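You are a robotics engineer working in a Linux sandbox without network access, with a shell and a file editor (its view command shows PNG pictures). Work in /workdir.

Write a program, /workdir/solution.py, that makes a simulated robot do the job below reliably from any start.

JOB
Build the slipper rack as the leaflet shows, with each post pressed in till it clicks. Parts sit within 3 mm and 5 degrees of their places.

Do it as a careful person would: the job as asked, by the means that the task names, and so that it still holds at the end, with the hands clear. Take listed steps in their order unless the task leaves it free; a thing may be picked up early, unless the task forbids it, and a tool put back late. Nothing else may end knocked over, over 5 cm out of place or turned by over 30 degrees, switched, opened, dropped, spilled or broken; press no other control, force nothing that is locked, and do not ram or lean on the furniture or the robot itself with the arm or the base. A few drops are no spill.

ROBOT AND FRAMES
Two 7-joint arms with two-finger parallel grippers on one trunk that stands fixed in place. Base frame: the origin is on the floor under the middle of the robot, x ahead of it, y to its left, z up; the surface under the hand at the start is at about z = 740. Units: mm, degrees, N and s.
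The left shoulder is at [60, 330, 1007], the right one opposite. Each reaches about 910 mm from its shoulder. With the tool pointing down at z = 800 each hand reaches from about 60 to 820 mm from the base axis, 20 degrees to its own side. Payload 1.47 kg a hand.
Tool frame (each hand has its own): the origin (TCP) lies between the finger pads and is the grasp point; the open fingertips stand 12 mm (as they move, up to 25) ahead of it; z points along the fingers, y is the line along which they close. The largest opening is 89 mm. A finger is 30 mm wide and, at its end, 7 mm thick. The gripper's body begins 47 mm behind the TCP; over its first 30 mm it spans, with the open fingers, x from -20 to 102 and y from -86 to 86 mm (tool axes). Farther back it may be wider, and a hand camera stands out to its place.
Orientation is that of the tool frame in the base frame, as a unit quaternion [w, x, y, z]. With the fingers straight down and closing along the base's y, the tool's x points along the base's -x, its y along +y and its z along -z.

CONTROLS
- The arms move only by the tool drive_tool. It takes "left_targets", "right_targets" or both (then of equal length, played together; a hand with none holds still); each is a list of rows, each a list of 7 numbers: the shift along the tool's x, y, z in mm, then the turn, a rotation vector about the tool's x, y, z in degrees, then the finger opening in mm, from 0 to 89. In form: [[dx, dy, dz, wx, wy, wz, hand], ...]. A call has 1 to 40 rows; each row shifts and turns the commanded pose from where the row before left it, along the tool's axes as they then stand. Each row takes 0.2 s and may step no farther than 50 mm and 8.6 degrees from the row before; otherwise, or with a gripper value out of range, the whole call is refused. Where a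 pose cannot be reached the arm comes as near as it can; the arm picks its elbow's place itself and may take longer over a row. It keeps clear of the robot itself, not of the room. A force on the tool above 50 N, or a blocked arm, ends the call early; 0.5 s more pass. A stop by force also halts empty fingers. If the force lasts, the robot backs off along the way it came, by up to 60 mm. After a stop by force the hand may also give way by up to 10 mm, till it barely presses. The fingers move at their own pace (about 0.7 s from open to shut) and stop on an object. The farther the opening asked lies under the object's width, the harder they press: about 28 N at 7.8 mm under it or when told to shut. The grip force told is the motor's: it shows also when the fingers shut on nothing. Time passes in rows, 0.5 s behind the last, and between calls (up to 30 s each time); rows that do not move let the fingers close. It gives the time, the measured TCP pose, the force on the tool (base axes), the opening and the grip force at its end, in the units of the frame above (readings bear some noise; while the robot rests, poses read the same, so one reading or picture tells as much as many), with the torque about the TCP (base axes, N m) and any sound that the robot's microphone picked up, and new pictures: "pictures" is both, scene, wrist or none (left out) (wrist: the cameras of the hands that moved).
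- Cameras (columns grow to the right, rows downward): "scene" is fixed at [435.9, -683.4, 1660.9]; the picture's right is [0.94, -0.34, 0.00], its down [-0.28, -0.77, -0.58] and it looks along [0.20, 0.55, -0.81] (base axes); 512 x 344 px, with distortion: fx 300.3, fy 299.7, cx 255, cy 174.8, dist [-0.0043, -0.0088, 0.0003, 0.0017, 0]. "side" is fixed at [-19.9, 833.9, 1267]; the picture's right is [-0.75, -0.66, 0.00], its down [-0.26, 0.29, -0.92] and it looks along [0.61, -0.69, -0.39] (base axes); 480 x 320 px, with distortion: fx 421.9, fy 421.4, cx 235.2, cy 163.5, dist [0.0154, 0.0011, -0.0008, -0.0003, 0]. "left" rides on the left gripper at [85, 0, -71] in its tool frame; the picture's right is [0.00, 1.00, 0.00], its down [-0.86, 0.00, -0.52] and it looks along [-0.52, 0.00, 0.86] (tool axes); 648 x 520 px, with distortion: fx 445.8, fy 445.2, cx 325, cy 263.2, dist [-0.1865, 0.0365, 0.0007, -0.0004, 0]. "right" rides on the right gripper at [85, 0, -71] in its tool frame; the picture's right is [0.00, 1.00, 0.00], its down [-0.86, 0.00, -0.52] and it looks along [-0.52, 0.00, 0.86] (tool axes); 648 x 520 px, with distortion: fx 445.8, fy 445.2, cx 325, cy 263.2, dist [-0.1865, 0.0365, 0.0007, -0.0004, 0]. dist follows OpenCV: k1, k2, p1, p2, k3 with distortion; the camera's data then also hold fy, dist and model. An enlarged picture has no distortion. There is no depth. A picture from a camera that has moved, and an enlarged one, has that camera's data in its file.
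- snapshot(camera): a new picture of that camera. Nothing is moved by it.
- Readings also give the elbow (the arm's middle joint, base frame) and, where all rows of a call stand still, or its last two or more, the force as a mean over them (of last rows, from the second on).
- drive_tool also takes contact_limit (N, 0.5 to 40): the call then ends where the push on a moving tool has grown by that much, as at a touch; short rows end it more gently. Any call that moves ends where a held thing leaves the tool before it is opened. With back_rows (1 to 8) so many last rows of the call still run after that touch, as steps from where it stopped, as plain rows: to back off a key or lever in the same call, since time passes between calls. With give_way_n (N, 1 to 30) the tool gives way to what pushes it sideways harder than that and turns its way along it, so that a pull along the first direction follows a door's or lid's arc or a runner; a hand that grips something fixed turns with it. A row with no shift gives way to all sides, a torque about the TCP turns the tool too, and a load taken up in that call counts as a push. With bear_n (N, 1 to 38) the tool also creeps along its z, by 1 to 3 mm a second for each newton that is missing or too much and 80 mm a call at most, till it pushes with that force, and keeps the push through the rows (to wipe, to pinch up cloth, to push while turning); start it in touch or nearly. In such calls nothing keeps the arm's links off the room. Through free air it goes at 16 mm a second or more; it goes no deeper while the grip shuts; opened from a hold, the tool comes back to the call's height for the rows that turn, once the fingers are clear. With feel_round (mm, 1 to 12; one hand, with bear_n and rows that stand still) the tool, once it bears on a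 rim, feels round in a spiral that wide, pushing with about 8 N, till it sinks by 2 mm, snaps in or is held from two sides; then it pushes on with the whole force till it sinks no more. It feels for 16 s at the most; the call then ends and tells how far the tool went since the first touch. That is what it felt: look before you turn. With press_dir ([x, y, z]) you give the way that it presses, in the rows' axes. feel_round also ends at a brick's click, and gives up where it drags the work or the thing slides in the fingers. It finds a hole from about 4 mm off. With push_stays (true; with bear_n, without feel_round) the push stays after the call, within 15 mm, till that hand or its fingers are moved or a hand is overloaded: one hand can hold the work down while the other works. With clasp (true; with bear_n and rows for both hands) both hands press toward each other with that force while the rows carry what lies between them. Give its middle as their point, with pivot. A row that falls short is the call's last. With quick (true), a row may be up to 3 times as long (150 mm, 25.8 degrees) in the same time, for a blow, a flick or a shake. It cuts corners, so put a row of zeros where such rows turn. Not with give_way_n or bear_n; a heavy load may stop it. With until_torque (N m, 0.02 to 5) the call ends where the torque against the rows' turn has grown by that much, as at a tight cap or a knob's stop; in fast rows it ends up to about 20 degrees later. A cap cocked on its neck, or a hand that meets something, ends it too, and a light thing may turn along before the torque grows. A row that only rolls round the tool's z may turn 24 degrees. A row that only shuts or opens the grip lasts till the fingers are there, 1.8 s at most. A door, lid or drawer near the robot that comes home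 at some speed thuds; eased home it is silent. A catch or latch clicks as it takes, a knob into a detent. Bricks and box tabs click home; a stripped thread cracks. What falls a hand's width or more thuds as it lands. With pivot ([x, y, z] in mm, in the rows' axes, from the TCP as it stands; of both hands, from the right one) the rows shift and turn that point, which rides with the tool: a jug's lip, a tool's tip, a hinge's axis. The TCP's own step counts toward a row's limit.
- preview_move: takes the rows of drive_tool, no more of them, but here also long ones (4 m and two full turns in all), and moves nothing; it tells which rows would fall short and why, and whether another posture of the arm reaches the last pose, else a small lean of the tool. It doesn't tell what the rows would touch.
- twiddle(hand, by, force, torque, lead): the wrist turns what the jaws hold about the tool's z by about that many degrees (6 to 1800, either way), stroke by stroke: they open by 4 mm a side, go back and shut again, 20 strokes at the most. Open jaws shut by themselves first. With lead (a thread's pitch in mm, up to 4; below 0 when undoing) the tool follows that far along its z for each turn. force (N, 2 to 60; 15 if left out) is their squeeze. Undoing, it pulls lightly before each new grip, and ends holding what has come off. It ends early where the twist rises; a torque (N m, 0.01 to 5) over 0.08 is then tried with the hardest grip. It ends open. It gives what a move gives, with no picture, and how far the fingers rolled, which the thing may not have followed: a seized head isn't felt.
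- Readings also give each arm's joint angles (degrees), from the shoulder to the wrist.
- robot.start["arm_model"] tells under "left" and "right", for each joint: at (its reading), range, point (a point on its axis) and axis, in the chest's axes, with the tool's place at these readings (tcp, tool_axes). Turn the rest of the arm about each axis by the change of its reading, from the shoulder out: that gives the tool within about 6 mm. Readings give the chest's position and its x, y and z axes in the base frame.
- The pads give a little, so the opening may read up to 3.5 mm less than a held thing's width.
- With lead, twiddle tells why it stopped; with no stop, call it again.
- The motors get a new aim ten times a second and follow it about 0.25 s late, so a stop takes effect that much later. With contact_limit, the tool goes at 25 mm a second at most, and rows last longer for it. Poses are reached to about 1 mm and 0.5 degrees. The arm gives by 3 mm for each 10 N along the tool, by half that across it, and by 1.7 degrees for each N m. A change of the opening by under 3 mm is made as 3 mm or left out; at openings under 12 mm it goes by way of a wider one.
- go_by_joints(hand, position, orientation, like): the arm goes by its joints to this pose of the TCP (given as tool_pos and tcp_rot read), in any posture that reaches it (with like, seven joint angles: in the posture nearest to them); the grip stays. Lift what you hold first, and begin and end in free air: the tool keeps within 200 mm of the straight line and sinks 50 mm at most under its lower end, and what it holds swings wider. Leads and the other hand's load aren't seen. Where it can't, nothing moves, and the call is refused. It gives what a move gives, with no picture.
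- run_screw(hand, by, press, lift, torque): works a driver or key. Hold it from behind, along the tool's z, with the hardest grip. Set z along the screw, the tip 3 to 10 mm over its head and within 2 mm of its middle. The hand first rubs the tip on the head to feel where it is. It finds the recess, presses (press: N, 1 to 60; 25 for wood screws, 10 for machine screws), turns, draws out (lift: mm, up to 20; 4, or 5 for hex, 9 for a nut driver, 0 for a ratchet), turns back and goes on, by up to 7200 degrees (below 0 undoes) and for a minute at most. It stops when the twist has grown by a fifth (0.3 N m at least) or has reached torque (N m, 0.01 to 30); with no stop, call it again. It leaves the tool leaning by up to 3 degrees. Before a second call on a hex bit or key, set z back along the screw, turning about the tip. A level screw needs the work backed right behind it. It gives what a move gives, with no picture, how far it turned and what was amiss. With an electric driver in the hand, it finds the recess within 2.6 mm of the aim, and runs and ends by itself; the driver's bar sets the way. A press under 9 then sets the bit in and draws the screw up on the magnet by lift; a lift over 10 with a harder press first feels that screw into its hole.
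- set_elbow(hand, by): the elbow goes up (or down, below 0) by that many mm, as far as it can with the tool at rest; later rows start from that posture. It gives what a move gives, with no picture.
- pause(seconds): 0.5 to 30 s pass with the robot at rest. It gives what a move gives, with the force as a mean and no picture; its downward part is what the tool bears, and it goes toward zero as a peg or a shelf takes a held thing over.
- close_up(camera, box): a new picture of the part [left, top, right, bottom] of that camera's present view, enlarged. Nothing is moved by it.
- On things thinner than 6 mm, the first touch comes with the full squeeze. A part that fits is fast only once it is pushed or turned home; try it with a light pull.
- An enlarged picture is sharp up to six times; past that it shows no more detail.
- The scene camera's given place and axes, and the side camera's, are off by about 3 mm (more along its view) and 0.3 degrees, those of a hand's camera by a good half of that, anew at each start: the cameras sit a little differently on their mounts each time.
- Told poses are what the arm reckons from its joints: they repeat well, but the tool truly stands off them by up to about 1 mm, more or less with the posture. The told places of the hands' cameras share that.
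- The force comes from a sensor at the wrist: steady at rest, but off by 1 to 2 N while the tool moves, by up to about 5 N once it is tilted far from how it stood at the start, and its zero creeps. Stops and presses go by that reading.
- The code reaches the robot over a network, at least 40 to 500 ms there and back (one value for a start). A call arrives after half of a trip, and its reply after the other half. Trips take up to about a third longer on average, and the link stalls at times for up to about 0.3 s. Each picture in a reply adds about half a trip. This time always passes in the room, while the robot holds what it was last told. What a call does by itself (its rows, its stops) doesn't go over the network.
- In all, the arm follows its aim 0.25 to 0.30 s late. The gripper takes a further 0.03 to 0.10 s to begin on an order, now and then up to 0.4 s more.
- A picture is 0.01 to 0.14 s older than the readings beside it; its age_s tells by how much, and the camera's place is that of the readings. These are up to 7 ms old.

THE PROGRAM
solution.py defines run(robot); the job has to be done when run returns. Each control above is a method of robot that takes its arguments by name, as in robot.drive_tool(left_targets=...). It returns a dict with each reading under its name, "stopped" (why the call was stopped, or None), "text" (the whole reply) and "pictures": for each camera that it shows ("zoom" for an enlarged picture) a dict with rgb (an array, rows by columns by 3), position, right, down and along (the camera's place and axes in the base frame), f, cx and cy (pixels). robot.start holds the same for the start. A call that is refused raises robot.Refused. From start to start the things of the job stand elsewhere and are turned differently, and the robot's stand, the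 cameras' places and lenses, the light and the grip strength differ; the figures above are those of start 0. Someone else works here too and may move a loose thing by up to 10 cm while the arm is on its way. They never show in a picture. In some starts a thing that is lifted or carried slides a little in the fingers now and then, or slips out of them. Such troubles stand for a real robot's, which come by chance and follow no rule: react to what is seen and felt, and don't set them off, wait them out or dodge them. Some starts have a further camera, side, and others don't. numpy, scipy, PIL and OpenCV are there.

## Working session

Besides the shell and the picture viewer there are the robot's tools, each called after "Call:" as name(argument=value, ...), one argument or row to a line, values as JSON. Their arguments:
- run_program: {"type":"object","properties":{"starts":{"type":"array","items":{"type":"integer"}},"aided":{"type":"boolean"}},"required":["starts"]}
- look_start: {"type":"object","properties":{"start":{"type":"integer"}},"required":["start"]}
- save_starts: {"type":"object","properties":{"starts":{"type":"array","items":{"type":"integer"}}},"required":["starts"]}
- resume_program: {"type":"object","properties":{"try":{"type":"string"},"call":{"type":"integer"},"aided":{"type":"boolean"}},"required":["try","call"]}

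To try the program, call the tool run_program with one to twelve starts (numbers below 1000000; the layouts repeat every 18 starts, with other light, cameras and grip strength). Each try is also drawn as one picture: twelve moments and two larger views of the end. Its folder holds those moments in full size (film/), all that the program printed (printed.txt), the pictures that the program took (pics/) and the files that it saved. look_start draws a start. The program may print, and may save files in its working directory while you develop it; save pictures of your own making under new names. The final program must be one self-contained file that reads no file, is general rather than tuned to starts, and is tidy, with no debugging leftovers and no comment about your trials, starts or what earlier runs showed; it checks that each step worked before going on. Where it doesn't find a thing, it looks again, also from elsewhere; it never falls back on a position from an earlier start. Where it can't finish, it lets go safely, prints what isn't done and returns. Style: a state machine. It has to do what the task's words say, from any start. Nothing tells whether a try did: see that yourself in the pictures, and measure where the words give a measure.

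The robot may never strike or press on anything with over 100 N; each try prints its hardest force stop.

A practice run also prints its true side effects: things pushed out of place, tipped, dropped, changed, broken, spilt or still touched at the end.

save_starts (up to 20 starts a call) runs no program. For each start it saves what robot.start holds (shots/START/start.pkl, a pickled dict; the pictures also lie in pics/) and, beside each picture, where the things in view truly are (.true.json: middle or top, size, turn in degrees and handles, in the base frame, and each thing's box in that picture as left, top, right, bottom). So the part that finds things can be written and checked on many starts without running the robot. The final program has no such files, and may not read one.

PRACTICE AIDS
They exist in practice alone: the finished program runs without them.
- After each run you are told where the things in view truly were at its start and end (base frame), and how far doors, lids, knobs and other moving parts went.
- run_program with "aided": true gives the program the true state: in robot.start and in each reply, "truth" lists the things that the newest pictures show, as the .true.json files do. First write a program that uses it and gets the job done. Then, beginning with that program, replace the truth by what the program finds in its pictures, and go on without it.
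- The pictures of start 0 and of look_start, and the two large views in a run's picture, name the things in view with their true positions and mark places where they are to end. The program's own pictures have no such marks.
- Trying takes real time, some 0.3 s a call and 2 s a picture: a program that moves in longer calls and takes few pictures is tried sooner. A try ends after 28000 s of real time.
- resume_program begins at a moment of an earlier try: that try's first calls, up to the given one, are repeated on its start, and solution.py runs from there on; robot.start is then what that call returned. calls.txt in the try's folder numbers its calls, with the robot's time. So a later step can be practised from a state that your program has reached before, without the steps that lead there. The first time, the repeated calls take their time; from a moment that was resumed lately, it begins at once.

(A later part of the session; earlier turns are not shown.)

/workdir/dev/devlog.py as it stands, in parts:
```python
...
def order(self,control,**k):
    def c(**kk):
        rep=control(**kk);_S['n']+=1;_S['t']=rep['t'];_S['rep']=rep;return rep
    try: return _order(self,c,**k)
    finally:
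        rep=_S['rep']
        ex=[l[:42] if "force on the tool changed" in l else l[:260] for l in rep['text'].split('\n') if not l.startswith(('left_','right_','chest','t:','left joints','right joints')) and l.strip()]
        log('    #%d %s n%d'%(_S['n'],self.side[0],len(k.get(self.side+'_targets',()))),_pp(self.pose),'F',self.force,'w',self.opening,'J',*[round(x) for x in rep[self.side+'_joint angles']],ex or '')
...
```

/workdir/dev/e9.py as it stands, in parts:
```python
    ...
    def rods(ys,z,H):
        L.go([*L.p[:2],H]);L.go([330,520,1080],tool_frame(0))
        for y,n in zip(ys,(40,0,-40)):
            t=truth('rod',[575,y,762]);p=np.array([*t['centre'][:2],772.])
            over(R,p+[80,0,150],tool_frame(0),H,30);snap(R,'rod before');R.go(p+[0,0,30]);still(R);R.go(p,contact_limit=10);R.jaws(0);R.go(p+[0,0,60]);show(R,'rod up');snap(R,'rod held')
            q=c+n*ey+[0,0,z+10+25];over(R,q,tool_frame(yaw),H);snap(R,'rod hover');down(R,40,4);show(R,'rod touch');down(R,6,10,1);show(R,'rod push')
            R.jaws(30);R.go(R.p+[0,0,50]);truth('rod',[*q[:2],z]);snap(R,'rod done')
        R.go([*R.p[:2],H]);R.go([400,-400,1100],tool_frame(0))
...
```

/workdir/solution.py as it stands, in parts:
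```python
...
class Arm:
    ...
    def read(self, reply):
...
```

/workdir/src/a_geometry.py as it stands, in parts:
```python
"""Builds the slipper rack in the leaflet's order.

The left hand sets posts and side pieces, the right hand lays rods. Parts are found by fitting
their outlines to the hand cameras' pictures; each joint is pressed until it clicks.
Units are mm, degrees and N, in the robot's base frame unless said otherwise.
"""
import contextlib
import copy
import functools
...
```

```bash
cd /workdir; cat src/d_finding.py
```

```text
# ---------------------------------------------------------------------------------------------
# Finding things on the table
# ---------------------------------------------------------------------------------------------

CELL = 2.0
MAP_X, MAP_Y = np.arange(260, 1100, CELL), np.arange(-720, 880, CELL)
MAP_CORNER = np.array([MAP_X[0], MAP_Y[0]])
FLAT = (6, 6, 0, 0, 0, 3)       # spreads for a thing that rests on the table
NOTCHED = 0.1                   # the least notch contrast of a side piece that stands


def disc(radius):
    size = 2 * int(radius / CELL) + 1
    return cv2.getStructuringElement(cv2.MORPH_ELLIPSE, (size, size))


def opened(mask, radius):
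    return cv2.morphologyEx(mask.astype(np.uint8), cv2.MORPH_OPEN, disc(radius)) > 0


def largest_patch(mask):
    count, labels, stats, _ = cv2.connectedComponentsWithStats(mask.astype(np.uint8))
    if count < 2:
        return np.zeros(mask.shape, bool)
    return labels == 1 + np.argmax(stats[1:, cv2.CC_STAT_AREA])


def cells_of(points):
    return (points[..., 1::-1] - MAP_CORNER[::-1]) / CELL


def footprint(bodies, margin):
    mask = np.zeros((len(MAP_X), len(MAP_Y)), np.uint8)
    for body in bodies:
        cv2.fillConvexPoly(mask, cv2.convexHull(cells_of(body.skin()).round().astype(np.int32)), 1)
    return cv2.dilate(mask, disc(margin)) > 0


def room_in(mask):
    """For each cell, how far the mask reaches around it."""
    return cv2.distanceTransform(mask.astype(np.uint8), cv2.DIST_L2, 5) * CELL


class TopView:
    """Views laid onto a level plane at some height over the table, as if seen from straight above."""

    def __init__(self, views, height):
        points = grid(MAP_X, MAP_Y, [TABLE_Z + height])
        total, weights = np.zeros((len(points), 3), np.float32), np.zeros(len(points), np.float32)
        for view in views:
            pixels = view.project(points)
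            steepness = unit(view.camera.p - points)[:, 2]
            weight = (view.shows(pixels) * steepness ** 30).astype(np.float32)
            total += sample(view.image, pixels) * weight[:, None]
            weights += weight
        size = (len(MAP_X), len(MAP_Y))
        self.seen = (weights > 1e-12).reshape(size)
        self.image = (total / np.maximum(weights, 1e-12)[:, None]).reshape(*size, 3)

    def coloured(self, colour):
        return self.seen & has_colour(self.image, colour)

    def bare(self):
        """Where the table top itself shows."""
        image = np.log(cv2.blur(self.image, (3, 3)) + 1e-3)
        tint = length(image[..., [0, 2]] - image[..., 1:2])
        even = cv2.morphologyEx(image[..., 1], cv2.MORPH_GRADIENT, disc(4)) < 0.12
        return largest_patch(opened((tint < 0.09) & (image[..., 1] > -0.4) & even, 6))

    def table(self):
        """The table top, with what stands on it."""
        bare, hull = self.bare().astype(np.uint8), np.zeros(self.seen.shape, np.uint8)
        if bare.any():
            cv2.fillConvexPoly(hull, cv2.convexHull(cv2.findNonZero(bare)), 1)
        hull = cv2.dilate(hull, disc(6)) > 0
        return hull & self.short_of_edge(hull, 180) & self.short_of_edge(hull, 90)

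    def short_of_edge(self, hull, heading):
        """The cells short of the first long, straight edge towards a heading; the floor may look like the table."""
        image = np.log(cv2.blur(self.image, (3, 3)) + 0.05)
        step = length(cv2.morphologyEx(image, cv2.MORPH_GRADIENT, disc(2))) > 0.06
        cells = (cv2.dilate(hull.astype(np.uint8), disc(14)) > 0) & (room_in(self.seen) > 8)
        if not (hull.any() and cells.any()):
            return hull
        points = grid(MAP_X, MAP_Y, [0]).reshape(*hull.shape, 3)
        points -= points[hull].mean(0)
        edges = []
        for slant in np.arange(-6, 6.1, 0.5):
            lines = np.maximum(0, points[cells] @ direction(heading + slant) / CELL).astype(int)
            stepped, counts = np.bincount(lines, step[cells]), np.bincount(lines)
            shares = stepped / np.maximum(counts, 200)
            edges += [(line * CELL, shares[line], slant) for line in np.flatnonzero(shares > 0.8) if line * CELL > 150]
        if not edges:
            return hull
        first = min(edges)[0]
        distance, _, slant = max((edge for edge in edges if edge[0] < first + 10), key=lambda edge: edge[1])
        return points @ direction(heading + slant) < distance

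    def matches(self, body, colour, within, count, least):
        """Turned and shifted copies of a body at the origin that cover its colour best, the best first."""
        solids = [solid for solid in body.shape.solids if solid.colour == colour]
        skin = body.pose @ np.vstack([solid.skin(9.0) for solid in solids])
        half = int(length(skin[:, :2]).max() / CELL) + 8
        steps = np.arange(-half, half + 1) * CELL
        points = body.pose.inverse() @ grid(steps, steps, [skin[:, 2].mean()])
        distance = np.min([solid.distance(points) for solid in solids], axis=0).reshape(len(steps), -1)
        inside, ring = distance < 0, (distance > 5) & (distance < 13)
        template = (inside / inside.sum() - ring / ring.sum()).astype(np.float32)
        mask = (self.coloured(colour) & within).astype(np.float32)
        yaws = np.arange(0, 180, 3.0)
        scores = np.array([cv2.filter2D(mask, -1, cv2.warpAffine(
            template, cv2.getRotationMatrix2D((half, half), yaw, 1), template.shape), borderType=cv2.BORDER_CONSTANT)
            for yaw in yaws])
        best, found = scores.max(0), []
        while len(found) < count and best.max() > least:
            row, column = np.unravel_index(best.argmax(), best.shape)
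            place = level((MAP_X[row], MAP_Y[column], 0), yaws[scores[:, row, column].argmax()])
            found.append(body.moved(place))
            best[footprint(found[-1:], 14)] = 0
        return found


def notch_marks(views, pose, across):
    """How much a side piece's notches stand out from its top, along a line so far from its middle."""
    steps = []
    for view, notch in itertools.product(views, NOTCHES):
        pixels = view.project(pose @ grid(notch + np.array([-12, -3, 0, 3, 12]), [across], [BAR_HEIGHT]))
        if view.shows(pixels).all():
            colours = np.log(sample(view.image, pixels) + 0.05)
            steps.append(min(length(colours[1:4] - (colours[0] + colours[4]) / 2).mean(), 0.5))
    return np.mean(steps or 0.0)


def notch_contrast(views, pose):
    """How much more a side piece's notches show on its +y side than on the other; near 0 where it has fallen over."""
    return notch_marks(views, pose, 6.2) - notch_marks(views, pose, -6.2)


def facing_right_way(views, pose):
    return pose if notch_contrast(views, pose) > 0 else pose @ level((0, 0, 0), 180)


def by_its_end(view, rod):
    """A rod's pose, shifted along the rod to where its shine ends at the end that is nearer to the camera."""
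    side = np.sign((rod.inverse() @ view.camera.p)[0])
    steps, angles = np.arange(-20, 20.1, 0.25), np.radians(np.arange(-50, 51, 10))
    points = np.array([[(side * (ROD_HALF - 0.8 + step), ROD_RADIUS * np.sin(angle), ROD_RADIUS * np.cos(angle))
                        for angle in angles] for step in steps])
    shine = sample(view.channel("steel"), view.project(rod @ points)).mean(1)
    drop = shine[:-6] - shine[6:]
    if drop.max() < 0.06:
        raise Trouble("the rod's end is not to be seen")
    return rod @ Pose((side * steps[3:-3][drop.argmax()], 0, 0))


def best_views(views, point):
    """The view that looks most steeply onto a point, as a list."""
    showing = [view for view in views if view.shows(view.project(point + grid([-40, 40], [-40, 40], [0]))).all()]
    return sorted(showing or views, key=lambda view: -unit(view.camera.p - point)[2])[:1]


def find(views, top, shape, colour, within, count, least):
    """Up to so many bodies of a shape that stand on the table."""
    found = top.matches(Body(shape, level((0, 0, TABLE_Z))), colour, within, count, least)
    for body in found:
        near = best_views(views, body.pose.p)
        body.pose = Fit(near, [body], [colour], body.pose, FLAT, reach=8).pose
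        if shape in SIDE_PIECES:
            body.pose = facing_right_way(near, body.pose)
    return found


def find_lying(top, shape, within, count):
    """Up to so many parts that may lie any way, roughly where they show in a top view."""
    looks, colour = LOOKS[shape]
    found = top.matches(Body(looks, ways_to_lie(shape)[0].shifted(TABLE_Z * Z)), colour, within, count, 0.2)
    return [Body(shape, body.pose) for body in found]


def measure_stray(views, part, others):
    """The pose of a part that lies any way and at any height, from two views."""
    shape, (looks, colour) = part.shape, LOOKS[part.shape]
    colours, within = looks.colours, footprint([part], 70)
    blanked = [view.without(others) for view in views]

    def agreement(height):
        return np.all([within, *(TopView([view], height).coloured(colour) for view in blanked)], axis=0).sum()

    height = max(range(10, int(views[0].camera.p[2] - TABLE_Z) - 200, 12), key=agreement)
    found = find_lying(TopView(blanked, height), shape, within, 1)
    if not found:
        raise Trouble(f"the {shape.name} is not where it was")
    spot = found[0].pose @ ways_to_lie(shape)[0].inverse()

    def settle(way):
        def fitted(lift, spreads):
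            pose = spot.shifted(lift * Z) @ way
            fit = Fit(views, [Body(looks, pose)], colours, Pose(pose @ middle_of(shape), spot.R), spreads, others)
            return fit, fit.motion @ pose

        free = fitted(max(0, height - (way @ middle_of(shape))[2] - 10), (6, 6, 8, 0, 6, 3))
        resting = fitted(0, (6, 6, 0.2, 0, 0, 3)) if shape in SIDE_PIECES else free
        return resting if resting[0].share > 0.88 * free[0].share else free

    fits = [settle(way) for way in ways_to_lie(shape)]
    fit, pose = max(fits, key=lambda result: overlap(blanked, Body(looks, result[1]), colours))
    if not fit.good(0.4):
        raise Trouble(f"it is not clear how the {shape.name} lies")
    if shape in SIDE_PIECES and abs(pose.R[2, 2]) > 0.7:
        (_, standing), (_, upside_down) = fits[:2]
        return facing_right_way(views, standing) if notch_marks(views, standing, 0) > NOTCHED else upside_down
    return pose.shifted(-SHINE_LIFT * Z) if colour == "steel" else pose


def is_taken(view, body, table):
    """Whether a view shows some part where a body is to stand."""
    top = TopView([view], 14)
    parts = np.any([top.coloured(colour) for colour in ("teal", "pink", "black")], axis=0)
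    return (opened(parts, 4) & footprint([body], 10) & (room_in(table) > 14)).sum() * CELL ** 2 > 60


def find_leaflet(views, table, known):
    """Steps around the leaflet, the large thing on the table that is no part of the kit and leans away."""
    strange = table & ~footprint(known, 20)
    tops = [TopView([view], 0) for view in views]
    strange &= np.any([top.seen for top in tops], axis=0) & ~np.any([top.bare() for top in tops], axis=0)
    patch = np.argwhere(largest_patch(opened(strange, 30))) * CELL + MAP_CORNER
    if len(patch) * CELL ** 2 < 8000:
        return []
    foot, steps = patch[:, 0].min(), []
    for step in range(4):
        ys = patch[patch[:, 0] < foot + 30 * step + 60, 1]
        steps.append(Box((foot + 30 * step, foot + 200), (ys.min(), ys.max()), (68 * step, 68 * (step + 1))))
    return [Body(Shape("leaflet", steps), Pose(TABLE_Z * Z))]
```

```bash
cd /workdir; python - <<'E'
p='src/a_geometry.py';s=open(p).read()
a=s.index('"""Builds');b=s.index('"""\nimport')+4
s='''"""Builds the slipper rack in the leaflet's order.

The left hand sets posts and side pieces, the right hand lays rods. Parts are found by fitting their outlines
to the hand cameras' pictures, led in by feel and pressed home, each post until it clicks. After a mishap the
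table is looked over again; a part that has fallen over is set upright by passing it between the hands.
Units are mm, degrees and N, in the robot's base frame unless said otherwise.
"""
'''+s[b:]
open(p,'w').write(s)
E
python build.py; python -m pyflakes solution.py 2>&1 | head; awk 'length>120{print FILENAME": "FNR}' solution.py; python - <<'E'
import ast,re,collections
s=open('/workdir/solution.py').read();t=ast.parse(s)
names=set()
for n in ast.walk(t):
    if isinstance(n,(ast.FunctionDef,ast.ClassDef)): names.add(n.name)
    if isinstance(n,ast.Name) and isinstance(n.ctx,ast.Store): names.add(n.id)
    if isinstance(n,ast.Attribute) and isinstance(n.ctx,ast.Store): names.add(n.attr)
c=collections.Counter(re.findall(r'\w+',s))
print([n for n in names if c[n]<2])
E
wc -l solution.py; python build.py dev/devlog.py; rm -rf src_038; cp -r src src_038
```

```text
python3.13: No module named pyflakes
solution.py: 1520
['__matmul__']
1996 solution.py
```

Call:
run_program(
  starts=[112,113,114,115,116,117,118,119,120,121,122,123],
)

```text
start 112: the program ran to its end; ended at 1213 s after 479 calls; force stops 1, the hardest at 50 N; side effects: none; picture: runs/038_start112/film.png
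truly, at the start (base frame, mm): rack base middle [574.0, 60.0, 753.0], turned -28.0 degrees; teal side piece middle [426.0, 357.0, 761.0], turned -4.0 degrees; teal side piece middle [523.0, 342.0, 761.0], turned -18.0 degrees; shelf rod middle [575.0, -196.0, 762.0], turned 90.0 degrees; shelf rod middle [575.0, -234.0, 762.0], turned 90.0 degrees; shelf rod middle [575.0, -276.0, 762.0], turned 90.0 degrees; pink side piece middle [727.0, 542.0, 754.0], turned -108.0 degrees; pink side piece middle [609.0, 362.0, 754.0], turned -9.0 degrees; shelf rod middle [575.0, -316.0, 762.0], turned 90.0 degrees; shelf rod middle [575.0, -354.0, 762.0], turned 90.0 degrees; shelf rod middle [575.0, -394.0, 762.0], turned 90.0 degrees; rack post middle [670.0, 420.0, 799.0], turned -90.0 degrees; rack post middle [670.0, 370.0, 799.0], turned -90.0 degrees; rack post middle [670.0, 320.0, 799.0], turned -90.0 degrees; rack post middle [670.0, 270.0, 799.0], turned -90.0 degrees; rack post middle [720.0, 420.0, 799.0], turned -90.0 degrees
truly, at the end (base frame, mm): rack base middle [467.0, 36.0, 753.0], turned -90.0 degrees; teal side piece middle [467.0, 186.0, 862.0], turned -90.0 degrees; teal side piece middle [467.0, -114.0, 862.0], turned 90.0 degrees; shelf rod middle [510.0, 36.0, 865.0], turned -180.0 degrees; shelf rod middle [467.0, 35.0, 865.0], turned -180.0 degrees; shelf rod middle [425.0, 36.0, 865.0], turned -180.0 degrees; pink side piece middle [467.0, 186.0, 972.0], turned -90.0 degrees; pink side piece middle [468.0, -115.0, 972.0], turned 90.0 degrees; shelf rod middle [510.0, 36.0, 982.0], turned -180.0 degrees; shelf rod middle [467.0, 36.0, 982.0], turned -180.0 degrees; shelf rod middle [426.0, 36.0, 982.0], turned 180.0 degrees; rack post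 middle [392.0, 186.0, 805.0], turned -130.0 degrees; rack post middle [392.0, -114.0, 805.0], turned 169.0 degrees; rack post middle [542.0, -114.0, 805.0], turned -90.0 degrees; rack post middle [542.0, 186.0, 805.0], turned -110.0 degrees; rack post middle [392.0, 186.0, 922.0], turned -130.0 degrees
The rack is built.

start 113: the program ran to its end; ended at 1280 s after 541 calls; force stops 0; side effects: none; picture: runs/038_start113/film.png
truly, at the start (base frame, mm): rack base middle [656.0, 1.0, 753.0], turned -95.0 degrees; teal side piece middle [465.0, 366.0, 761.0], turned 5.0 degrees; teal side piece middle [529.0, 484.0, 761.0], turned 1.0 degrees; shelf rod middle [625.0, -196.0, 762.0], turned 90.0 degrees; shelf rod middle [625.0, -234.0, 762.0], turned 90.0 degrees; shelf rod middle [625.0, -276.0, 762.0], turned 90.0 degrees; pink side piece middle [740.0, 500.0, 754.0], turned 102.0 degrees; pink side piece middle [637.0, 203.0, 754.0], turned -89.0 degrees; shelf rod middle [625.0, -316.0, 762.0], turned 90.0 degrees; shelf rod middle [625.0, -354.0, 762.0], turned 90.0 degrees; shelf rod middle [625.0, -394.0, 762.0], turned 90.0 degrees; rack post middle [720.0, 420.0, 799.0], turned -90.0 degrees; rack post middle [720.0, 370.0, 799.0], turned -90.0 degrees; rack post middle [720.0, 320.0, 799.0], turned -90.0 degrees; rack post middle [720.0, 270.0, 799.0], turned -90.0 degrees; rack post middle [770.0, 420.0, 799.0], turned -90.0 degrees
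truly, at the end (base frame, mm): rack base middle [516.0, 56.0, 753.0], turned -90.0 degrees; teal side piece middle [516.0, -94.0, 862.0], turned 90.0 degrees; teal side piece middle [516.0, 207.0, 862.0], turned -90.0 degrees; shelf rod middle [558.0, 56.0, 865.0], turned -180.0 degrees; shelf rod middle [516.0, 56.0, 865.0], turned -180.0 degrees; shelf rod middle [474.0, 56.0, 865.0], turned -180.0 degrees; pink side piece middle [516.0, 207.0, 972.0], turned -90.0 degrees; pink side piece middle [516.0, -94.0, 972.0], turned 90.0 degrees; shelf rod middle [558.0, 56.0, 982.0], turned -180.0 degrees; shelf rod middle [516.0, 55.0, 982.0], turned -180.0 degrees; shelf rod middle [474.0, 57.0, 982.0], turned -180.0 degrees; rack post middle [441.0, -94.0, 805.0], turned 170.0 degrees; rack post middle [591.0, 207.0, 805.0], turned -150.0 degrees; rack post middle [591.0, -93.0, 922.0], turned -130.0 degrees; rack post middle [591.0, -93.0, 805.0], turned -90.0 degrees; rack post middle [441.0, 206.0, 922.0], turned -110.0 degrees
Trouble: the teal is not where it was.
The rack is built.

start 114: the program ran to its end; ended at 1108 s after 501 calls; force stops 0; side effects: none; picture: runs/038_start114/film.png
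truly, at the start (base frame, mm): rack base middle [580.0, -3.0, 753.0], turned -90.0 degrees; teal side piece middle [405.0, 317.0, 761.0], turned 179.0 degrees; teal side piece middle [458.0, 382.0, 761.0], turned 6.0 degrees; shelf rod middle [575.0, -246.0, 762.0], turned 90.0 degrees; shelf rod middle [575.0, -284.0, 762.0], turned 90.0 degrees; shelf rod middle [575.0, -326.0, 762.0], turned 90.0 degrees; pink side piece middle [576.0, 357.0, 754.0], turned 154.0 degrees; pink side piece middle [432.0, 70.0, 754.0], turned -172.0 degrees; shelf rod middle [575.0, -366.0, 762.0], turned 90.0 degrees; shelf rod middle [575.0, -404.0, 762.0], turned 90.0 degrees; shelf rod middle [575.0, -444.0, 762.0], turned 90.0 degrees; rack post middle [670.0, 370.0, 799.0], turned -90.0 degrees; rack post middle [670.0, 320.0, 799.0], turned -90.0 degrees; rack post middle [670.0, 270.0, 799.0], turned -90.0 degrees; rack post middle [670.0, 220.0, 799.0], turned -90.0 degrees; rack post middle [720.0, 370.0, 799.0], turned -90.0 degrees
truly, at the end (base frame, mm): rack base middle [467.0, 12.0, 753.0], turned -90.0 degrees; teal side piece middle [467.0, -138.0, 862.0], turned 90.0 degrees; teal side piece middle [467.0, 162.0, 862.0], turned -90.0 degrees; shelf rod middle [509.0, 12.0, 865.0], turned -180.0 degrees; shelf rod middle [467.0, 12.0, 865.0], turned -180.0 degrees; shelf rod middle [425.0, 12.0, 865.0], turned -180.0 degrees; pink side piece middle [467.0, -138.0, 972.0], turned 90.0 degrees; pink side piece middle [468.0, 163.0, 972.0], turned -90.0 degrees; shelf rod middle [510.0, 12.0, 982.0], turned 180.0 degrees; shelf rod middle [467.0, 12.0, 982.0], turned 180.0 degrees; shelf rod middle [425.0, 11.0, 982.0], turned 180.0 degrees; rack post middle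 [392.0, -138.0, 805.0], turned 171.0 degrees; rack post middle [542.0, 162.0, 805.0], turned -71.0 degrees; rack post middle [542.0, -138.0, 922.0], turned -131.0 degrees; rack post middle [542.0, -138.0, 805.0], turned -90.0 degrees; rack post middle [392.0, 162.0, 922.0], turned -110.0 degrees
The rack is built.

start 115: the program ran to its end; ended at 1364 s after 547 calls; force stops 0; side effects: none; picture: runs/038_start115/film.png
truly, at the start (base frame, mm): rack base middle [581.0, 98.0, 753.0], turned -109.0 degrees; teal side piece middle [479.0, 446.0, 761.0], turned 7.0 degrees; teal side piece middle [663.0, 473.0, 761.0], turned -175.0 degrees; shelf rod middle [625.0, -146.0, 762.0], turned 90.0 degrees; shelf rod middle [625.0, -184.0, 762.0], turned 90.0 degrees; shelf rod middle [625.0, -226.0, 762.0], turned 90.0 degrees; pink side piece middle [569.0, 397.0, 754.0], turned -2.0 degrees; pink side piece middle [867.0, 420.0, 754.0], turned 0.0 degrees; shelf rod middle [625.0, -266.0, 762.0], turned 90.0 degrees; shelf rod middle [625.0, -304.0, 762.0], turned 90.0 degrees; shelf rod middle [625.0, -344.0, 762.0], turned 90.0 degrees; rack post middle [720.0, 470.0, 799.0], turned -90.0 degrees; rack post middle [720.0, 420.0, 799.0], turned -90.0 degrees; rack post middle [720.0, 370.0, 799.0], turned -90.0 degrees; rack post middle [720.0, 320.0, 799.0], turned -90.0 degrees; rack post middle [770.0, 470.0, 799.0], turned -90.0 degrees
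truly, at the end (base frame, mm): rack base middle [516.0, 83.0, 753.0], turned -90.0 degrees; teal side piece middle [516.0, -67.0, 862.0], turned 90.0 degrees; teal side piece middle [515.0, 233.0, 862.0], turned -90.0 degrees; shelf rod middle [557.0, 83.0, 865.0], turned -180.0 degrees; shelf rod middle [515.0, 83.0, 865.0], turned -180.0 degrees; shelf rod middle [473.0, 83.0, 865.0], turned -180.0 degrees; pink side piece middle [515.0, -67.0, 972.0], turned 90.0 degrees; pink side piece middle [515.0, 233.0, 972.0], turned -90.0 degrees; shelf rod middle [557.0, 82.0, 982.0], turned -180.0 degrees; shelf rod middle [515.0, 83.0, 982.0], turned -180.0 degrees; shelf rod middle [473.0, 83.0, 982.0], turned -180.0 degrees; rack post middle [591.0, -67.0, 805.0], turned -159.0 degrees; rack post middle [441.0, -67.0, 805.0], turned -178.0 degrees; rack post middle [441.0, 233.0, 805.0], turned -150.0 degrees; rack post middle [591.0, -67.0, 922.0], turned -121.0 degrees; rack post middle [591.0, 233.0, 805.0], turned -149.0 degrees
The rack is built.

start 116: the program ran to its end; ended at 1177 s after 525 calls; force stops 0; side effects: none; picture: runs/038_start116/film.png
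truly, at the start (base frame, mm): rack base middle [629.0, 39.0, 753.0], turned -113.0 degrees; teal side piece middle [413.0, 223.0, 761.0], turned 11.0 degrees; teal side piece middle [479.0, 346.0, 761.0], turned -2.0 degrees; shelf rod middle [575.0, -196.0, 762.0], turned 90.0 degrees; shelf rod middle [575.0, -234.0, 762.0], turned 90.0 degrees; shelf rod middle [575.0, -276.0, 762.0], turned 90.0 degrees; pink side piece middle [568.0, 359.0, 754.0], turned -4.0 degrees; pink side piece middle [850.0, 366.0, 754.0], turned 166.0 degrees; shelf rod middle [575.0, -316.0, 762.0], turned 90.0 degrees; shelf rod middle [575.0, -354.0, 762.0], turned 90.0 degrees; shelf rod middle [575.0, -394.0, 762.0], turned 90.0 degrees; rack post middle [670.0, 420.0, 799.0], turned -90.0 degrees; rack post middle [670.0, 370.0, 799.0], turned -90.0 degrees; rack post middle [670.0, 320.0, 799.0], turned -90.0 degrees; rack post middle [670.0, 270.0, 799.0], turned -90.0 degrees; rack post middle [720.0, 420.0, 799.0], turned -90.0 degrees
truly, at the end (base frame, mm): rack base middle [549.0, 44.0, 753.0], turned 47.0 degrees; teal side piece middle [448.0, -67.0, 862.0], turned 47.0 degrees; teal side piece middle [651.0, 154.0, 862.0], turned -133.0 degrees; shelf rod middle [580.0, 14.0, 865.0], turned 137.0 degrees; shelf rod middle [550.0, 43.0, 865.0], turned 137.0 degrees; shelf rod middle [519.0, 72.0, 865.0], turned 137.0 degrees; pink side piece middle [449.0, -67.0, 972.0], turned 47.0 degrees; pink side piece middle [652.0, 154.0, 972.0], turned -133.0 degrees; shelf rod middle [581.0, 15.0, 982.0], turned 137.0 degrees; shelf rod middle [550.0, 43.0, 982.0], turned 137.0 degrees; shelf rod middle [519.0, 72.0, 982.0], turned 137.0 degrees; rack post middle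 [707.0, 104.0, 922.0], turned -113.0 degrees; rack post middle [706.0, 104.0, 805.0], turned -153.0 degrees; rack post middle [596.0, 205.0, 805.0], turned -112.0 degrees; rack post middle [503.0, -117.0, 805.0], turned -93.0 degrees; rack post middle [596.0, 205.0, 922.0], turned -112.0 degrees
Trouble: the teal is not where it was.
The rack is built.

start 117: the program ran to its end; ended at 1210 s after 519 calls; force stops 0; side effects: none; picture: runs/038_start117/film.png
truly, at the start (base frame, mm): rack base middle [657.0, -76.0, 753.0], turned -72.0 degrees; teal side piece middle [520.0, 193.0, 761.0], turned -122.0 degrees; teal side piece middle [661.0, 412.0, 761.0], turned 87.0 degrees; shelf rod middle [625.0, -296.0, 762.0], turned 90.0 degrees; shelf rod middle [625.0, -334.0, 762.0], turned 90.0 degrees; shelf rod middle [625.0, -376.0, 762.0], turned 90.0 degrees; pink side piece middle [463.0, 20.0, 754.0], turned 163.0 degrees; pink side piece middle [644.0, 243.0, 754.0], turned 4.0 degrees; shelf rod middle [625.0, -416.0, 762.0], turned 90.0 degrees; shelf rod middle [625.0, -454.0, 762.0], turned 90.0 degrees; shelf rod middle [625.0, -494.0, 762.0], turned 90.0 degrees; rack post middle [720.0, 320.0, 799.0], turned -90.0 degrees; rack post middle [720.0, 270.0, 799.0], turned -90.0 degrees; rack post middle [720.0, 220.0, 799.0], turned -90.0 degrees; rack post middle [720.0, 170.0, 799.0], turned -90.0 degrees; rack post middle [770.0, 320.0, 799.0], turned -90.0 degrees
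truly, at the end (base frame, mm): rack base middle [524.0, 62.0, 753.0], turned -90.0 degrees; teal side piece middle [524.0, -88.0, 862.0], turned 90.0 degrees; teal side piece middle [524.0, 212.0, 862.0], turned -90.0 degrees; shelf rod middle [566.0, 63.0, 865.0], turned 180.0 degrees; shelf rod middle [524.0, 61.0, 865.0], turned 180.0 degrees; shelf rod middle [482.0, 63.0, 865.0], turned 180.0 degrees; pink side piece middle [524.0, 212.0, 972.0], turned -90.0 degrees; pink side piece middle [524.0, -88.0, 972.0], turned 90.0 degrees; shelf rod middle [566.0, 61.0, 982.0], turned 180.0 degrees; shelf rod middle [524.0, 63.0, 982.0], turned -180.0 degrees; shelf rod middle [482.0, 63.0, 982.0], turned 180.0 degrees; rack post middle [598.0, -88.0, 805.0], turned -170.0 degrees; rack post middle [449.0, -88.0, 922.0], turned -130.0 degrees; rack post middle [449.0, 212.0, 805.0], turned -70.0 degrees; rack post middle [448.0, -88.0, 805.0], turned -89.0 degrees; rack post middle [599.0, 212.0, 805.0], turned -70.0 degrees
The rack is built.

start 118: the program ran to its end; ended at 1135 s after 490 calls; force stops 0; side effects: none; picture: runs/038_start118/film.png
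truly, at the start (base frame, mm): rack base middle [665.0, 82.0, 753.0], turned 111.0 degrees; teal side piece middle [441.0, 380.0, 761.0], turned 1.0 degrees; teal side piece middle [547.0, 534.0, 761.0], turned 168.0 degrees; shelf rod middle [625.0, -146.0, 762.0], turned 90.0 degrees; shelf rod middle [625.0, -184.0, 762.0], turned 90.0 degrees; shelf rod middle [625.0, -226.0, 762.0], turned 90.0 degrees; pink side piece middle [868.0, 544.0, 754.0], turned -93.0 degrees; pink side piece middle [635.0, 499.0, 754.0], turned -163.0 degrees; shelf rod middle [625.0, -266.0, 762.0], turned 90.0 degrees; shelf rod middle [625.0, -304.0, 762.0], turned 90.0 degrees; shelf rod middle [625.0, -344.0, 762.0], turned 90.0 degrees; rack post middle [720.0, 470.0, 799.0], turned -90.0 degrees; rack post middle [720.0, 420.0, 799.0], turned -90.0 degrees; rack post middle [720.0, 370.0, 799.0], turned -90.0 degrees; rack post middle [720.0, 320.0, 799.0], turned -90.0 degrees; rack post middle [770.0, 470.0, 799.0], turned -90.0 degrees
truly, at the end (base frame, mm): rack base middle [515.0, 101.0, 753.0], turned 90.0 degrees; teal side piece middle [515.0, -49.0, 862.0], turned 90.0 degrees; teal side piece middle [516.0, 251.0, 862.0], turned -90.0 degrees; shelf rod middle [557.0, 100.0, 865.0], turned 180.0 degrees; shelf rod middle [515.0, 100.0, 865.0], turned 180.0 degrees; shelf rod middle [473.0, 101.0, 865.0], turned 180.0 degrees; pink side piece middle [517.0, 252.0, 972.0], turned -90.0 degrees; pink side piece middle [515.0, -49.0, 972.0], turned 89.0 degrees; shelf rod middle [558.0, 100.0, 982.0], turned 180.0 degrees; shelf rod middle [516.0, 101.0, 982.0], turned 180.0 degrees; shelf rod middle [474.0, 101.0, 982.0], turned 180.0 degrees; rack post middle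 [589.0, -49.0, 805.0], turned -170.0 degrees; rack post middle [591.0, 251.0, 805.0], turned -151.0 degrees; rack post middle [440.0, -48.0, 922.0], turned -122.0 degrees; rack post middle [439.0, -48.0, 805.0], turned -91.0 degrees; rack post middle [441.0, 252.0, 805.0], turned -158.0 degrees
The rack is built.

start 119: the program ran to its end; ended at 1064 s after 476 calls; force stops 0; side effects: none; picture: runs/038_start119/film.png
truly, at the start (base frame, mm): rack base middle [553.0, 60.0, 753.0], turned -88.0 degrees; teal side piece middle [429.0, 342.0, 761.0], turned -7.0 degrees; teal side piece middle [485.0, 345.0, 761.0], turned 0.0 degrees; shelf rod middle [575.0, -196.0, 762.0], turned 90.0 degrees; shelf rod middle [575.0, -234.0, 762.0], turned 90.0 degrees; shelf rod middle [575.0, -276.0, 762.0], turned 90.0 degrees; pink side piece middle [538.0, 349.0, 754.0], turned -2.0 degrees; pink side piece middle [603.0, 343.0, 754.0], turned -1.0 degrees; shelf rod middle [575.0, -316.0, 762.0], turned 90.0 degrees; shelf rod middle [575.0, -354.0, 762.0], turned 90.0 degrees; shelf rod middle [575.0, -394.0, 762.0], turned 90.0 degrees; rack post middle [670.0, 420.0, 799.0], turned -90.0 degrees; rack post middle [670.0, 370.0, 799.0], turned -90.0 degrees; rack post middle [670.0, 320.0, 799.0], turned -90.0 degrees; rack post middle [670.0, 270.0, 799.0], turned -90.0 degrees; rack post middle [720.0, 420.0, 799.0], turned -90.0 degrees
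truly, at the end (base frame, mm): rack base middle [467.0, 32.0, 753.0], turned -90.0 degrees; teal side piece middle [468.0, -118.0, 862.0], turned 90.0 degrees; teal side piece middle [468.0, 182.0, 862.0], turned -90.0 degrees; shelf rod middle [510.0, 31.0, 865.0], turned 180.0 degrees; shelf rod middle [468.0, 31.0, 865.0], turned -180.0 degrees; shelf rod middle [426.0, 32.0, 865.0], turned 180.0 degrees; pink side piece middle [469.0, -119.0, 972.0], turned 90.0 degrees; pink side piece middle [468.0, 182.0, 972.0], turned -90.0 degrees; shelf rod middle [511.0, 31.0, 982.0], turned -180.0 degrees; shelf rod middle [469.0, 31.0, 982.0], turned -180.0 degrees; shelf rod middle [426.0, 31.0, 982.0], turned -180.0 degrees; rack post middle [392.0, 181.0, 805.0], turned -130.0 degrees; rack post middle [393.0, -119.0, 805.0], turned 170.0 degrees; rack post middle [543.0, -118.0, 805.0], turned -90.0 degrees; rack post middle [542.0, 182.0, 805.0], turned -110.0 degrees; rack post middle [393.0, 182.0, 922.0], turned -129.0 degrees
The rack is built.

start 120: the program ran to its end; ended at 1443 s after 587 calls; force stops 0; side effects: none; picture: runs/038_start120/film.png
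truly, at the start (base frame, mm): rack base middle [637.0, 158.0, 753.0], turned 81.0 degrees; teal side piece middle [432.0, 196.0, 761.0], turned -42.0 degrees; teal side piece middle [607.0, 542.0, 761.0], turned -7.0 degrees; shelf rod middle [575.0, -96.0, 762.0], turned 90.0 degrees; shelf rod middle [575.0, -134.0, 762.0], turned 90.0 degrees; shelf rod middle [575.0, -176.0, 762.0], turned 90.0 degrees; pink side piece middle [476.0, 535.0, 754.0], turned -93.0 degrees; pink side piece middle [846.0, 421.0, 754.0], turned 26.0 degrees; shelf rod middle [575.0, -216.0, 762.0], turned 90.0 degrees; shelf rod middle [575.0, -254.0, 762.0], turned 90.0 degrees; shelf rod middle [575.0, -294.0, 762.0], turned 90.0 degrees; rack post middle [670.0, 520.0, 799.0], turned -90.0 degrees; rack post middle [670.0, 470.0, 799.0], turned -90.0 degrees; rack post middle [670.0, 420.0, 799.0], turned -90.0 degrees; rack post middle [670.0, 370.0, 799.0], turned -90.0 degrees; rack post middle [720.0, 520.0, 799.0], turned -90.0 degrees
truly, at the end (base frame, mm): rack base middle [467.0, 155.0, 753.0], turned 90.0 degrees; teal side piece middle [467.0, 305.0, 862.0], turned -90.0 degrees; teal side piece middle [468.0, 5.0, 862.0], turned 90.0 degrees; shelf rod middle [509.0, 155.0, 865.0], turned -180.0 degrees; shelf rod middle [467.0, 154.0, 865.0], turned -180.0 degrees; shelf rod middle [425.0, 155.0, 865.0], turned -180.0 degrees; pink side piece middle [468.0, 4.0, 972.0], turned 90.0 degrees; pink side piece middle [466.0, 305.0, 972.0], turned -90.0 degrees; shelf rod middle [509.0, 155.0, 982.0], turned -180.0 degrees; shelf rod middle [467.0, 154.0, 982.0], turned -180.0 degrees; shelf rod middle [425.0, 154.0, 982.0], turned -180.0 degrees; rack post middle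 [542.0, 5.0, 805.0], turned -169.0 degrees; rack post middle [392.0, 5.0, 805.0], turned -170.0 degrees; rack post middle [542.0, 305.0, 922.0], turned -109.0 degrees; rack post middle [543.0, 5.0, 922.0], turned -169.0 degrees; rack post middle [542.0, 305.0, 805.0], turned -130.0 degrees
Trouble: the teal is not where it was.
Trouble: the post slipped out of the fingers.
The rack is built.

start 121: the program ran to its end; ended at 1302 s after 548 calls; force stops 0; side effects: none; picture: runs/038_start121/film.png
truly, at the start (base frame, mm): rack base middle [582.0, 11.0, 753.0], turned -85.0 degrees; teal side piece middle [436.0, 159.0, 761.0], turned 8.0 degrees; teal side piece middle [746.0, 523.0, 761.0], turned 105.0 degrees; shelf rod middle [575.0, -196.0, 762.0], turned 90.0 degrees; shelf rod middle [575.0, -234.0, 762.0], turned 90.0 degrees; shelf rod middle [575.0, -276.0, 762.0], turned 90.0 degrees; pink side piece middle [463.0, 394.0, 754.0], turned 152.0 degrees; pink side piece middle [566.0, 308.0, 754.0], turned -12.0 degrees; shelf rod middle [575.0, -316.0, 762.0], turned 90.0 degrees; shelf rod middle [575.0, -354.0, 762.0], turned 90.0 degrees; shelf rod middle [575.0, -394.0, 762.0], turned 90.0 degrees; rack post middle [670.0, 420.0, 799.0], turned -90.0 degrees; rack post middle [670.0, 370.0, 799.0], turned -90.0 degrees; rack post middle [670.0, 320.0, 799.0], turned -90.0 degrees; rack post middle [670.0, 270.0, 799.0], turned -90.0 degrees; rack post middle [720.0, 420.0, 799.0], turned -90.0 degrees
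truly, at the end (base frame, mm): rack base middle [499.0, 42.0, 753.0], turned -96.0 degrees; teal side piece middle [484.0, -108.0, 862.0], turned 84.0 degrees; teal side piece middle [515.0, 191.0, 862.0], turned -96.0 degrees; shelf rod middle [541.0, 38.0, 865.0], turned 174.0 degrees; shelf rod middle [499.0, 42.0, 865.0], turned 174.0 degrees; shelf rod middle [457.0, 45.0, 865.0], turned 174.0 degrees; pink side piece middle [514.0, 191.0, 972.0], turned -96.0 degrees; pink side piece middle [483.0, -108.0, 972.0], turned 84.0 degrees; shelf rod middle [540.0, 37.0, 982.0], turned 174.0 degrees; shelf rod middle [498.0, 40.0, 982.0], turned 174.0 degrees; shelf rod middle [457.0, 46.0, 982.0], turned 174.0 degrees; rack post middle [409.0, -100.0, 805.0], turned 175.0 degrees; rack post middle [440.0, 199.0, 805.0], turned -155.0 degrees; rack post middle [589.0, 183.0, 922.0], turned -95.0 degrees; rack post middle [558.0, -115.0, 922.0], turned -156.0 degrees; rack post middle [558.0, -115.0, 805.0], turned -175.0 degrees
Trouble: the teal slipped out of the fingers.
The rack is built.

start 122: the program ran to its end; ended at 1143 s after 534 calls; force stops 0; side effects: none; picture: runs/038_start122/film.png
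truly, at the start (base frame, mm): rack base middle [621.0, 110.0, 753.0], turned -151.0 degrees; teal side piece middle [470.0, 433.0, 761.0], turned -178.0 degrees; teal side piece middle [536.0, 484.0, 761.0], turned 2.0 degrees; shelf rod middle [625.0, -96.0, 762.0], turned 90.0 degrees; shelf rod middle [625.0, -134.0, 762.0], turned 90.0 degrees; shelf rod middle [625.0, -176.0, 762.0], turned 90.0 degrees; pink side piece middle [590.0, 445.0, 754.0], turned 0.0 degrees; pink side piece middle [640.0, 538.0, 754.0], turned 180.0 degrees; shelf rod middle [625.0, -216.0, 762.0], turned 90.0 degrees; shelf rod middle [625.0, -254.0, 762.0], turned 90.0 degrees; shelf rod middle [625.0, -294.0, 762.0], turned 90.0 degrees; rack post middle [720.0, 520.0, 799.0], turned -90.0 degrees; rack post middle [720.0, 470.0, 799.0], turned -90.0 degrees; rack post middle [720.0, 420.0, 799.0], turned -90.0 degrees; rack post middle [720.0, 370.0, 799.0], turned -90.0 degrees; rack post middle [770.0, 520.0, 799.0], turned -90.0 degrees
truly, at the end (base frame, mm): rack base middle [524.0, 124.0, 753.0], turned 90.0 degrees; teal side piece middle [525.0, -26.0, 862.0], turned 90.0 degrees; teal side piece middle [524.0, 274.0, 862.0], turned -90.0 degrees; shelf rod middle [566.0, 125.0, 865.0], turned -180.0 degrees; shelf rod middle [525.0, 124.0, 865.0], turned -180.0 degrees; shelf rod middle [482.0, 124.0, 865.0], turned -180.0 degrees; pink side piece middle [524.0, -26.0, 972.0], turned 90.0 degrees; pink side piece middle [524.0, 274.0, 972.0], turned -90.0 degrees; shelf rod middle [567.0, 124.0, 982.0], turned -180.0 degrees; shelf rod middle [524.0, 125.0, 982.0], turned -180.0 degrees; shelf rod middle [482.0, 124.0, 982.0], turned 180.0 degrees; rack post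 middle [450.0, -26.0, 805.0], turned -150.0 degrees; rack post middle [600.0, -26.0, 805.0], turned -170.0 degrees; rack post middle [599.0, 274.0, 805.0], turned -149.0 degrees; rack post middle [449.0, 274.0, 805.0], turned -90.0 degrees; rack post middle [449.0, 274.0, 922.0], turned -109.0 degrees
Trouble: the teal is not where it was.
The rack is built.

start 123: the program ran to its end; ended at 1137 s after 506 calls; force stops 0; side effects: none; picture: runs/038_start123/film.png
truly, at the start (base frame, mm): rack base middle [644.0, 40.0, 753.0], turned 38.0 degrees; teal side piece middle [469.0, 379.0, 761.0], turned 170.0 degrees; teal side piece middle [540.0, 328.0, 761.0], turned -1.0 degrees; shelf rod middle [625.0, -196.0, 762.0], turned 90.0 degrees; shelf rod middle [625.0, -234.0, 762.0], turned 90.0 degrees; shelf rod middle [625.0, -276.0, 762.0], turned 90.0 degrees; pink side piece middle [616.0, 356.0, 754.0], turned -14.0 degrees; pink side piece middle [837.0, 528.0, 754.0], turned 99.0 degrees; shelf rod middle [625.0, -316.0, 762.0], turned 90.0 degrees; shelf rod middle [625.0, -354.0, 762.0], turned 90.0 degrees; shelf rod middle [625.0, -394.0, 762.0], turned 90.0 degrees; rack post middle [720.0, 420.0, 799.0], turned -90.0 degrees; rack post middle [720.0, 370.0, 799.0], turned -90.0 degrees; rack post middle [720.0, 320.0, 799.0], turned -90.0 degrees; rack post middle [720.0, 270.0, 799.0], turned -90.0 degrees; rack post middle [770.0, 420.0, 799.0], turned -90.0 degrees
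truly, at the end (base frame, mm): rack base middle [532.0, 52.0, 753.0], turned -96.0 degrees; teal side piece middle [548.0, 201.0, 862.0], turned -96.0 degrees; teal side piece middle [517.0, -97.0, 862.0], turned 84.0 degrees; shelf rod middle [574.0, 47.0, 865.0], turned 174.0 degrees; shelf rod middle [533.0, 52.0, 865.0], turned 174.0 degrees; shelf rod middle [491.0, 56.0, 865.0], turned 174.0 degrees; pink side piece middle [518.0, -97.0, 972.0], turned 84.0 degrees; pink side piece middle [548.0, 202.0, 972.0], turned -96.0 degrees; shelf rod middle [575.0, 48.0, 982.0], turned 174.0 degrees; shelf rod middle [533.0, 52.0, 982.0], turned 174.0 degrees; shelf rod middle [491.0, 56.0, 982.0], turned 174.0 degrees; rack post middle [473.0, 209.0, 805.0], turned -116.0 degrees; rack post middle [442.0, -90.0, 805.0], turned -175.0 degrees; rack post middle [591.0, -105.0, 805.0], turned -176.0 degrees; rack post middle [622.0, 194.0, 805.0], turned -95.0 degrees; rack post middle [473.0, 209.0, 922.0], turned -116.0 degrees
The rack is built.
```

```bash
cd /workdir; diff -rq src src_038; for s in 113 116 120 122; do echo == $s; grep -B7 "recover.*not where" runs/038_start$s/log.txt | grep -v "presence\|#" | cut -c1-170; sed -n '/recover.*not where/,/> locate/p' runs/038_start$s/log.txt | grep "fit v\[[0-9]*\] teal\|stray" | cut -c1-150; done; echo; grep -B3 -A1 "passed its limit" runs/038_start112/log.txt | cut -c1-230
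```

```text
== 113
   fit v[36] base black+teal+pink+cap [ 0.1 -0.9  0.   0.   0.   0.1 -0.2] share 0.75 n 336 [515.9  55.6 740. ] h90.1 l0.0
> locate t 430.4 call 174 teal [464.  364.8 740. ] -> [-150.   -0.  101.]
   fit v[37] teal teal [0. 0. 0. 0. 0. 0. 0.] share 0.00 n 0 [464.  364.8 740. ] h-85.1 l0.0
> recover t 437.1 call 176 the teal is not where it was
   fit v[41] teal teal [ 0.1  0.3  0.   0.   0.   0.5 -0.4] share 1.00 n 237 [527.7 482.1 740. ] h90.5 l0.0
   fit v[41] teal teal [-0.7 -0.4  0.   0.   0.  -1.4 -0.5] share 0.99 n 241 [474.5 451.4 740. ] h94.6 l0.0
   stray teal mid [474.  452.7 756.9] axis [  0.8 -10.    0. ] roll 0 notch 0.38
== 116
   fit v[34] base black+teal+pink+cap [-0.1  0.5  0.   0.   0.  -0.1 -0.1] share 0.85 n 384 [550.1  44.4 740. ] h47.6 l0.0
> locate t 383.6 call 164 teal [412.6 223.7 740. ] -> [-150.   -0.  101.]
   fit v[35] teal teal [ 1.1 10.4  0.   0.   0.   0.7  0. ] share 0.01 n 7 [423.  224.6 740. ] h-78.6 l0.0
> recover t 389.1 call 166 the teal is not where it was
   fit v[38] teal teal [ 3.3 -0.3  0.   0.   0.  -0.4 -0.4] share 0.86 n 207 [449.6 171.3 740. ] h101.6 l0.0
   fit v[38] teal teal [-3.2  0.2  0.   0.   0.  -1.9 -0.2] share 1.00 n 250 [477.8 346.8 740. ] h88.1 l0.0
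   stray teal mid [450.1 171.1 756.9] axis [ 2.  -9.8  0. ] roll 0 notch 0.34
== 120
> arrange t 49.6 call 17
> locate t 49.6 call 17 teal [433.  196.4 740. ] -> [489.6 629.2 740. ]
   fit v[5] teal teal [0. 0. 0. 0. 0. 0. 0.] share 0.00 n 0 [433.  196.4 740. ] h-132.0 l0.0
> recover t 65.5 call 20 the teal is not where it was
   fit v[9] teal teal [ 0.7  0.2  0.   0.   0.   1.8 -0.2] share 0.92 n 188 [607.9 542.7 740. ] h82.8 l0.0
   fit v[8] teal teal [ 3.2 -0.3  0.   0.   0.  -0.9 -0.3] share 0.99 n 220 [460.3 152.1 740. ] h47.1 l0.0
   stray teal mid [459.4 152.4 756.9] axis [-6.8 -7.3  0. ] roll 0 notch 0.33
== 122
   fit v[37] base black+teal+pink+cap [ 0.2  0.1  0.   0.   0.   0.  -0.1] share 0.88 n 551 [524.8 123.8 740. ] h90.1 l0.0
> locate t 407.0 call 187 teal [535.6 483.3 740. ] -> [150.   0. 101.]
   fit v[38] teal teal [ 2.5  9.   0.   0.   0.   5.5 -0.2] share 0.19 n 66 [544.7 481.1 740. ] h-82.6 l0.0
> recover t 414.6 call 190 the teal is not where it was
   fit v[41] teal teal [-0.4  0.5  0.   0.   0.  -1.1 -0.4] share 1.00 n 222 [549.6 419.6 740. ] h91.9 l0.0
   stray teal mid [548.3 419.9 757. ] axis [  0.3 -10.    0. ] roll 0 notch 0.32

    #86 l n2 [ 543.3 -114.9  897.9] h-42.5 l0.0 F [-0.2  0.1 -0.3] w 0.0 J 53 42 -16 69 11 70 -5 
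    #87 l n13 [ 543.4 -114.8  887.3] h-42.5 l0.0 F [0.  0.1 0.3] w 0.0 J 52 43 -15 70 11 69 -6 ['stopped in row 12 (left hand): the force o']
    #88 l n5 [ 546.8 -117.9  887.4] h-42.6 l1.2 F [-1.1  1.1 23.6] w 0.0 J 52 43 -15 70 11 67 -6 
    #89 l n5 [ 546.3 -117.2  886.1] h-42.5 l0.8 F [-0.7  0.   1.1] w 0.0 J 52 43 -15 70 11 68 -5 ['heard: snap', 'stops so far: 1, the hardest at 50 N', 'stopped in row 2 (left hand): the force on the tool passed its limit at 50 N
    #90 l n6 [ 546.4 -117.1  886.1] h-42.5 l0.9 F [-0.4 -0.2  2.2] w 0.0 J 52 43 -15 70 11 68 -5 ['stops so far: 1, the hardest at 50 N']
```

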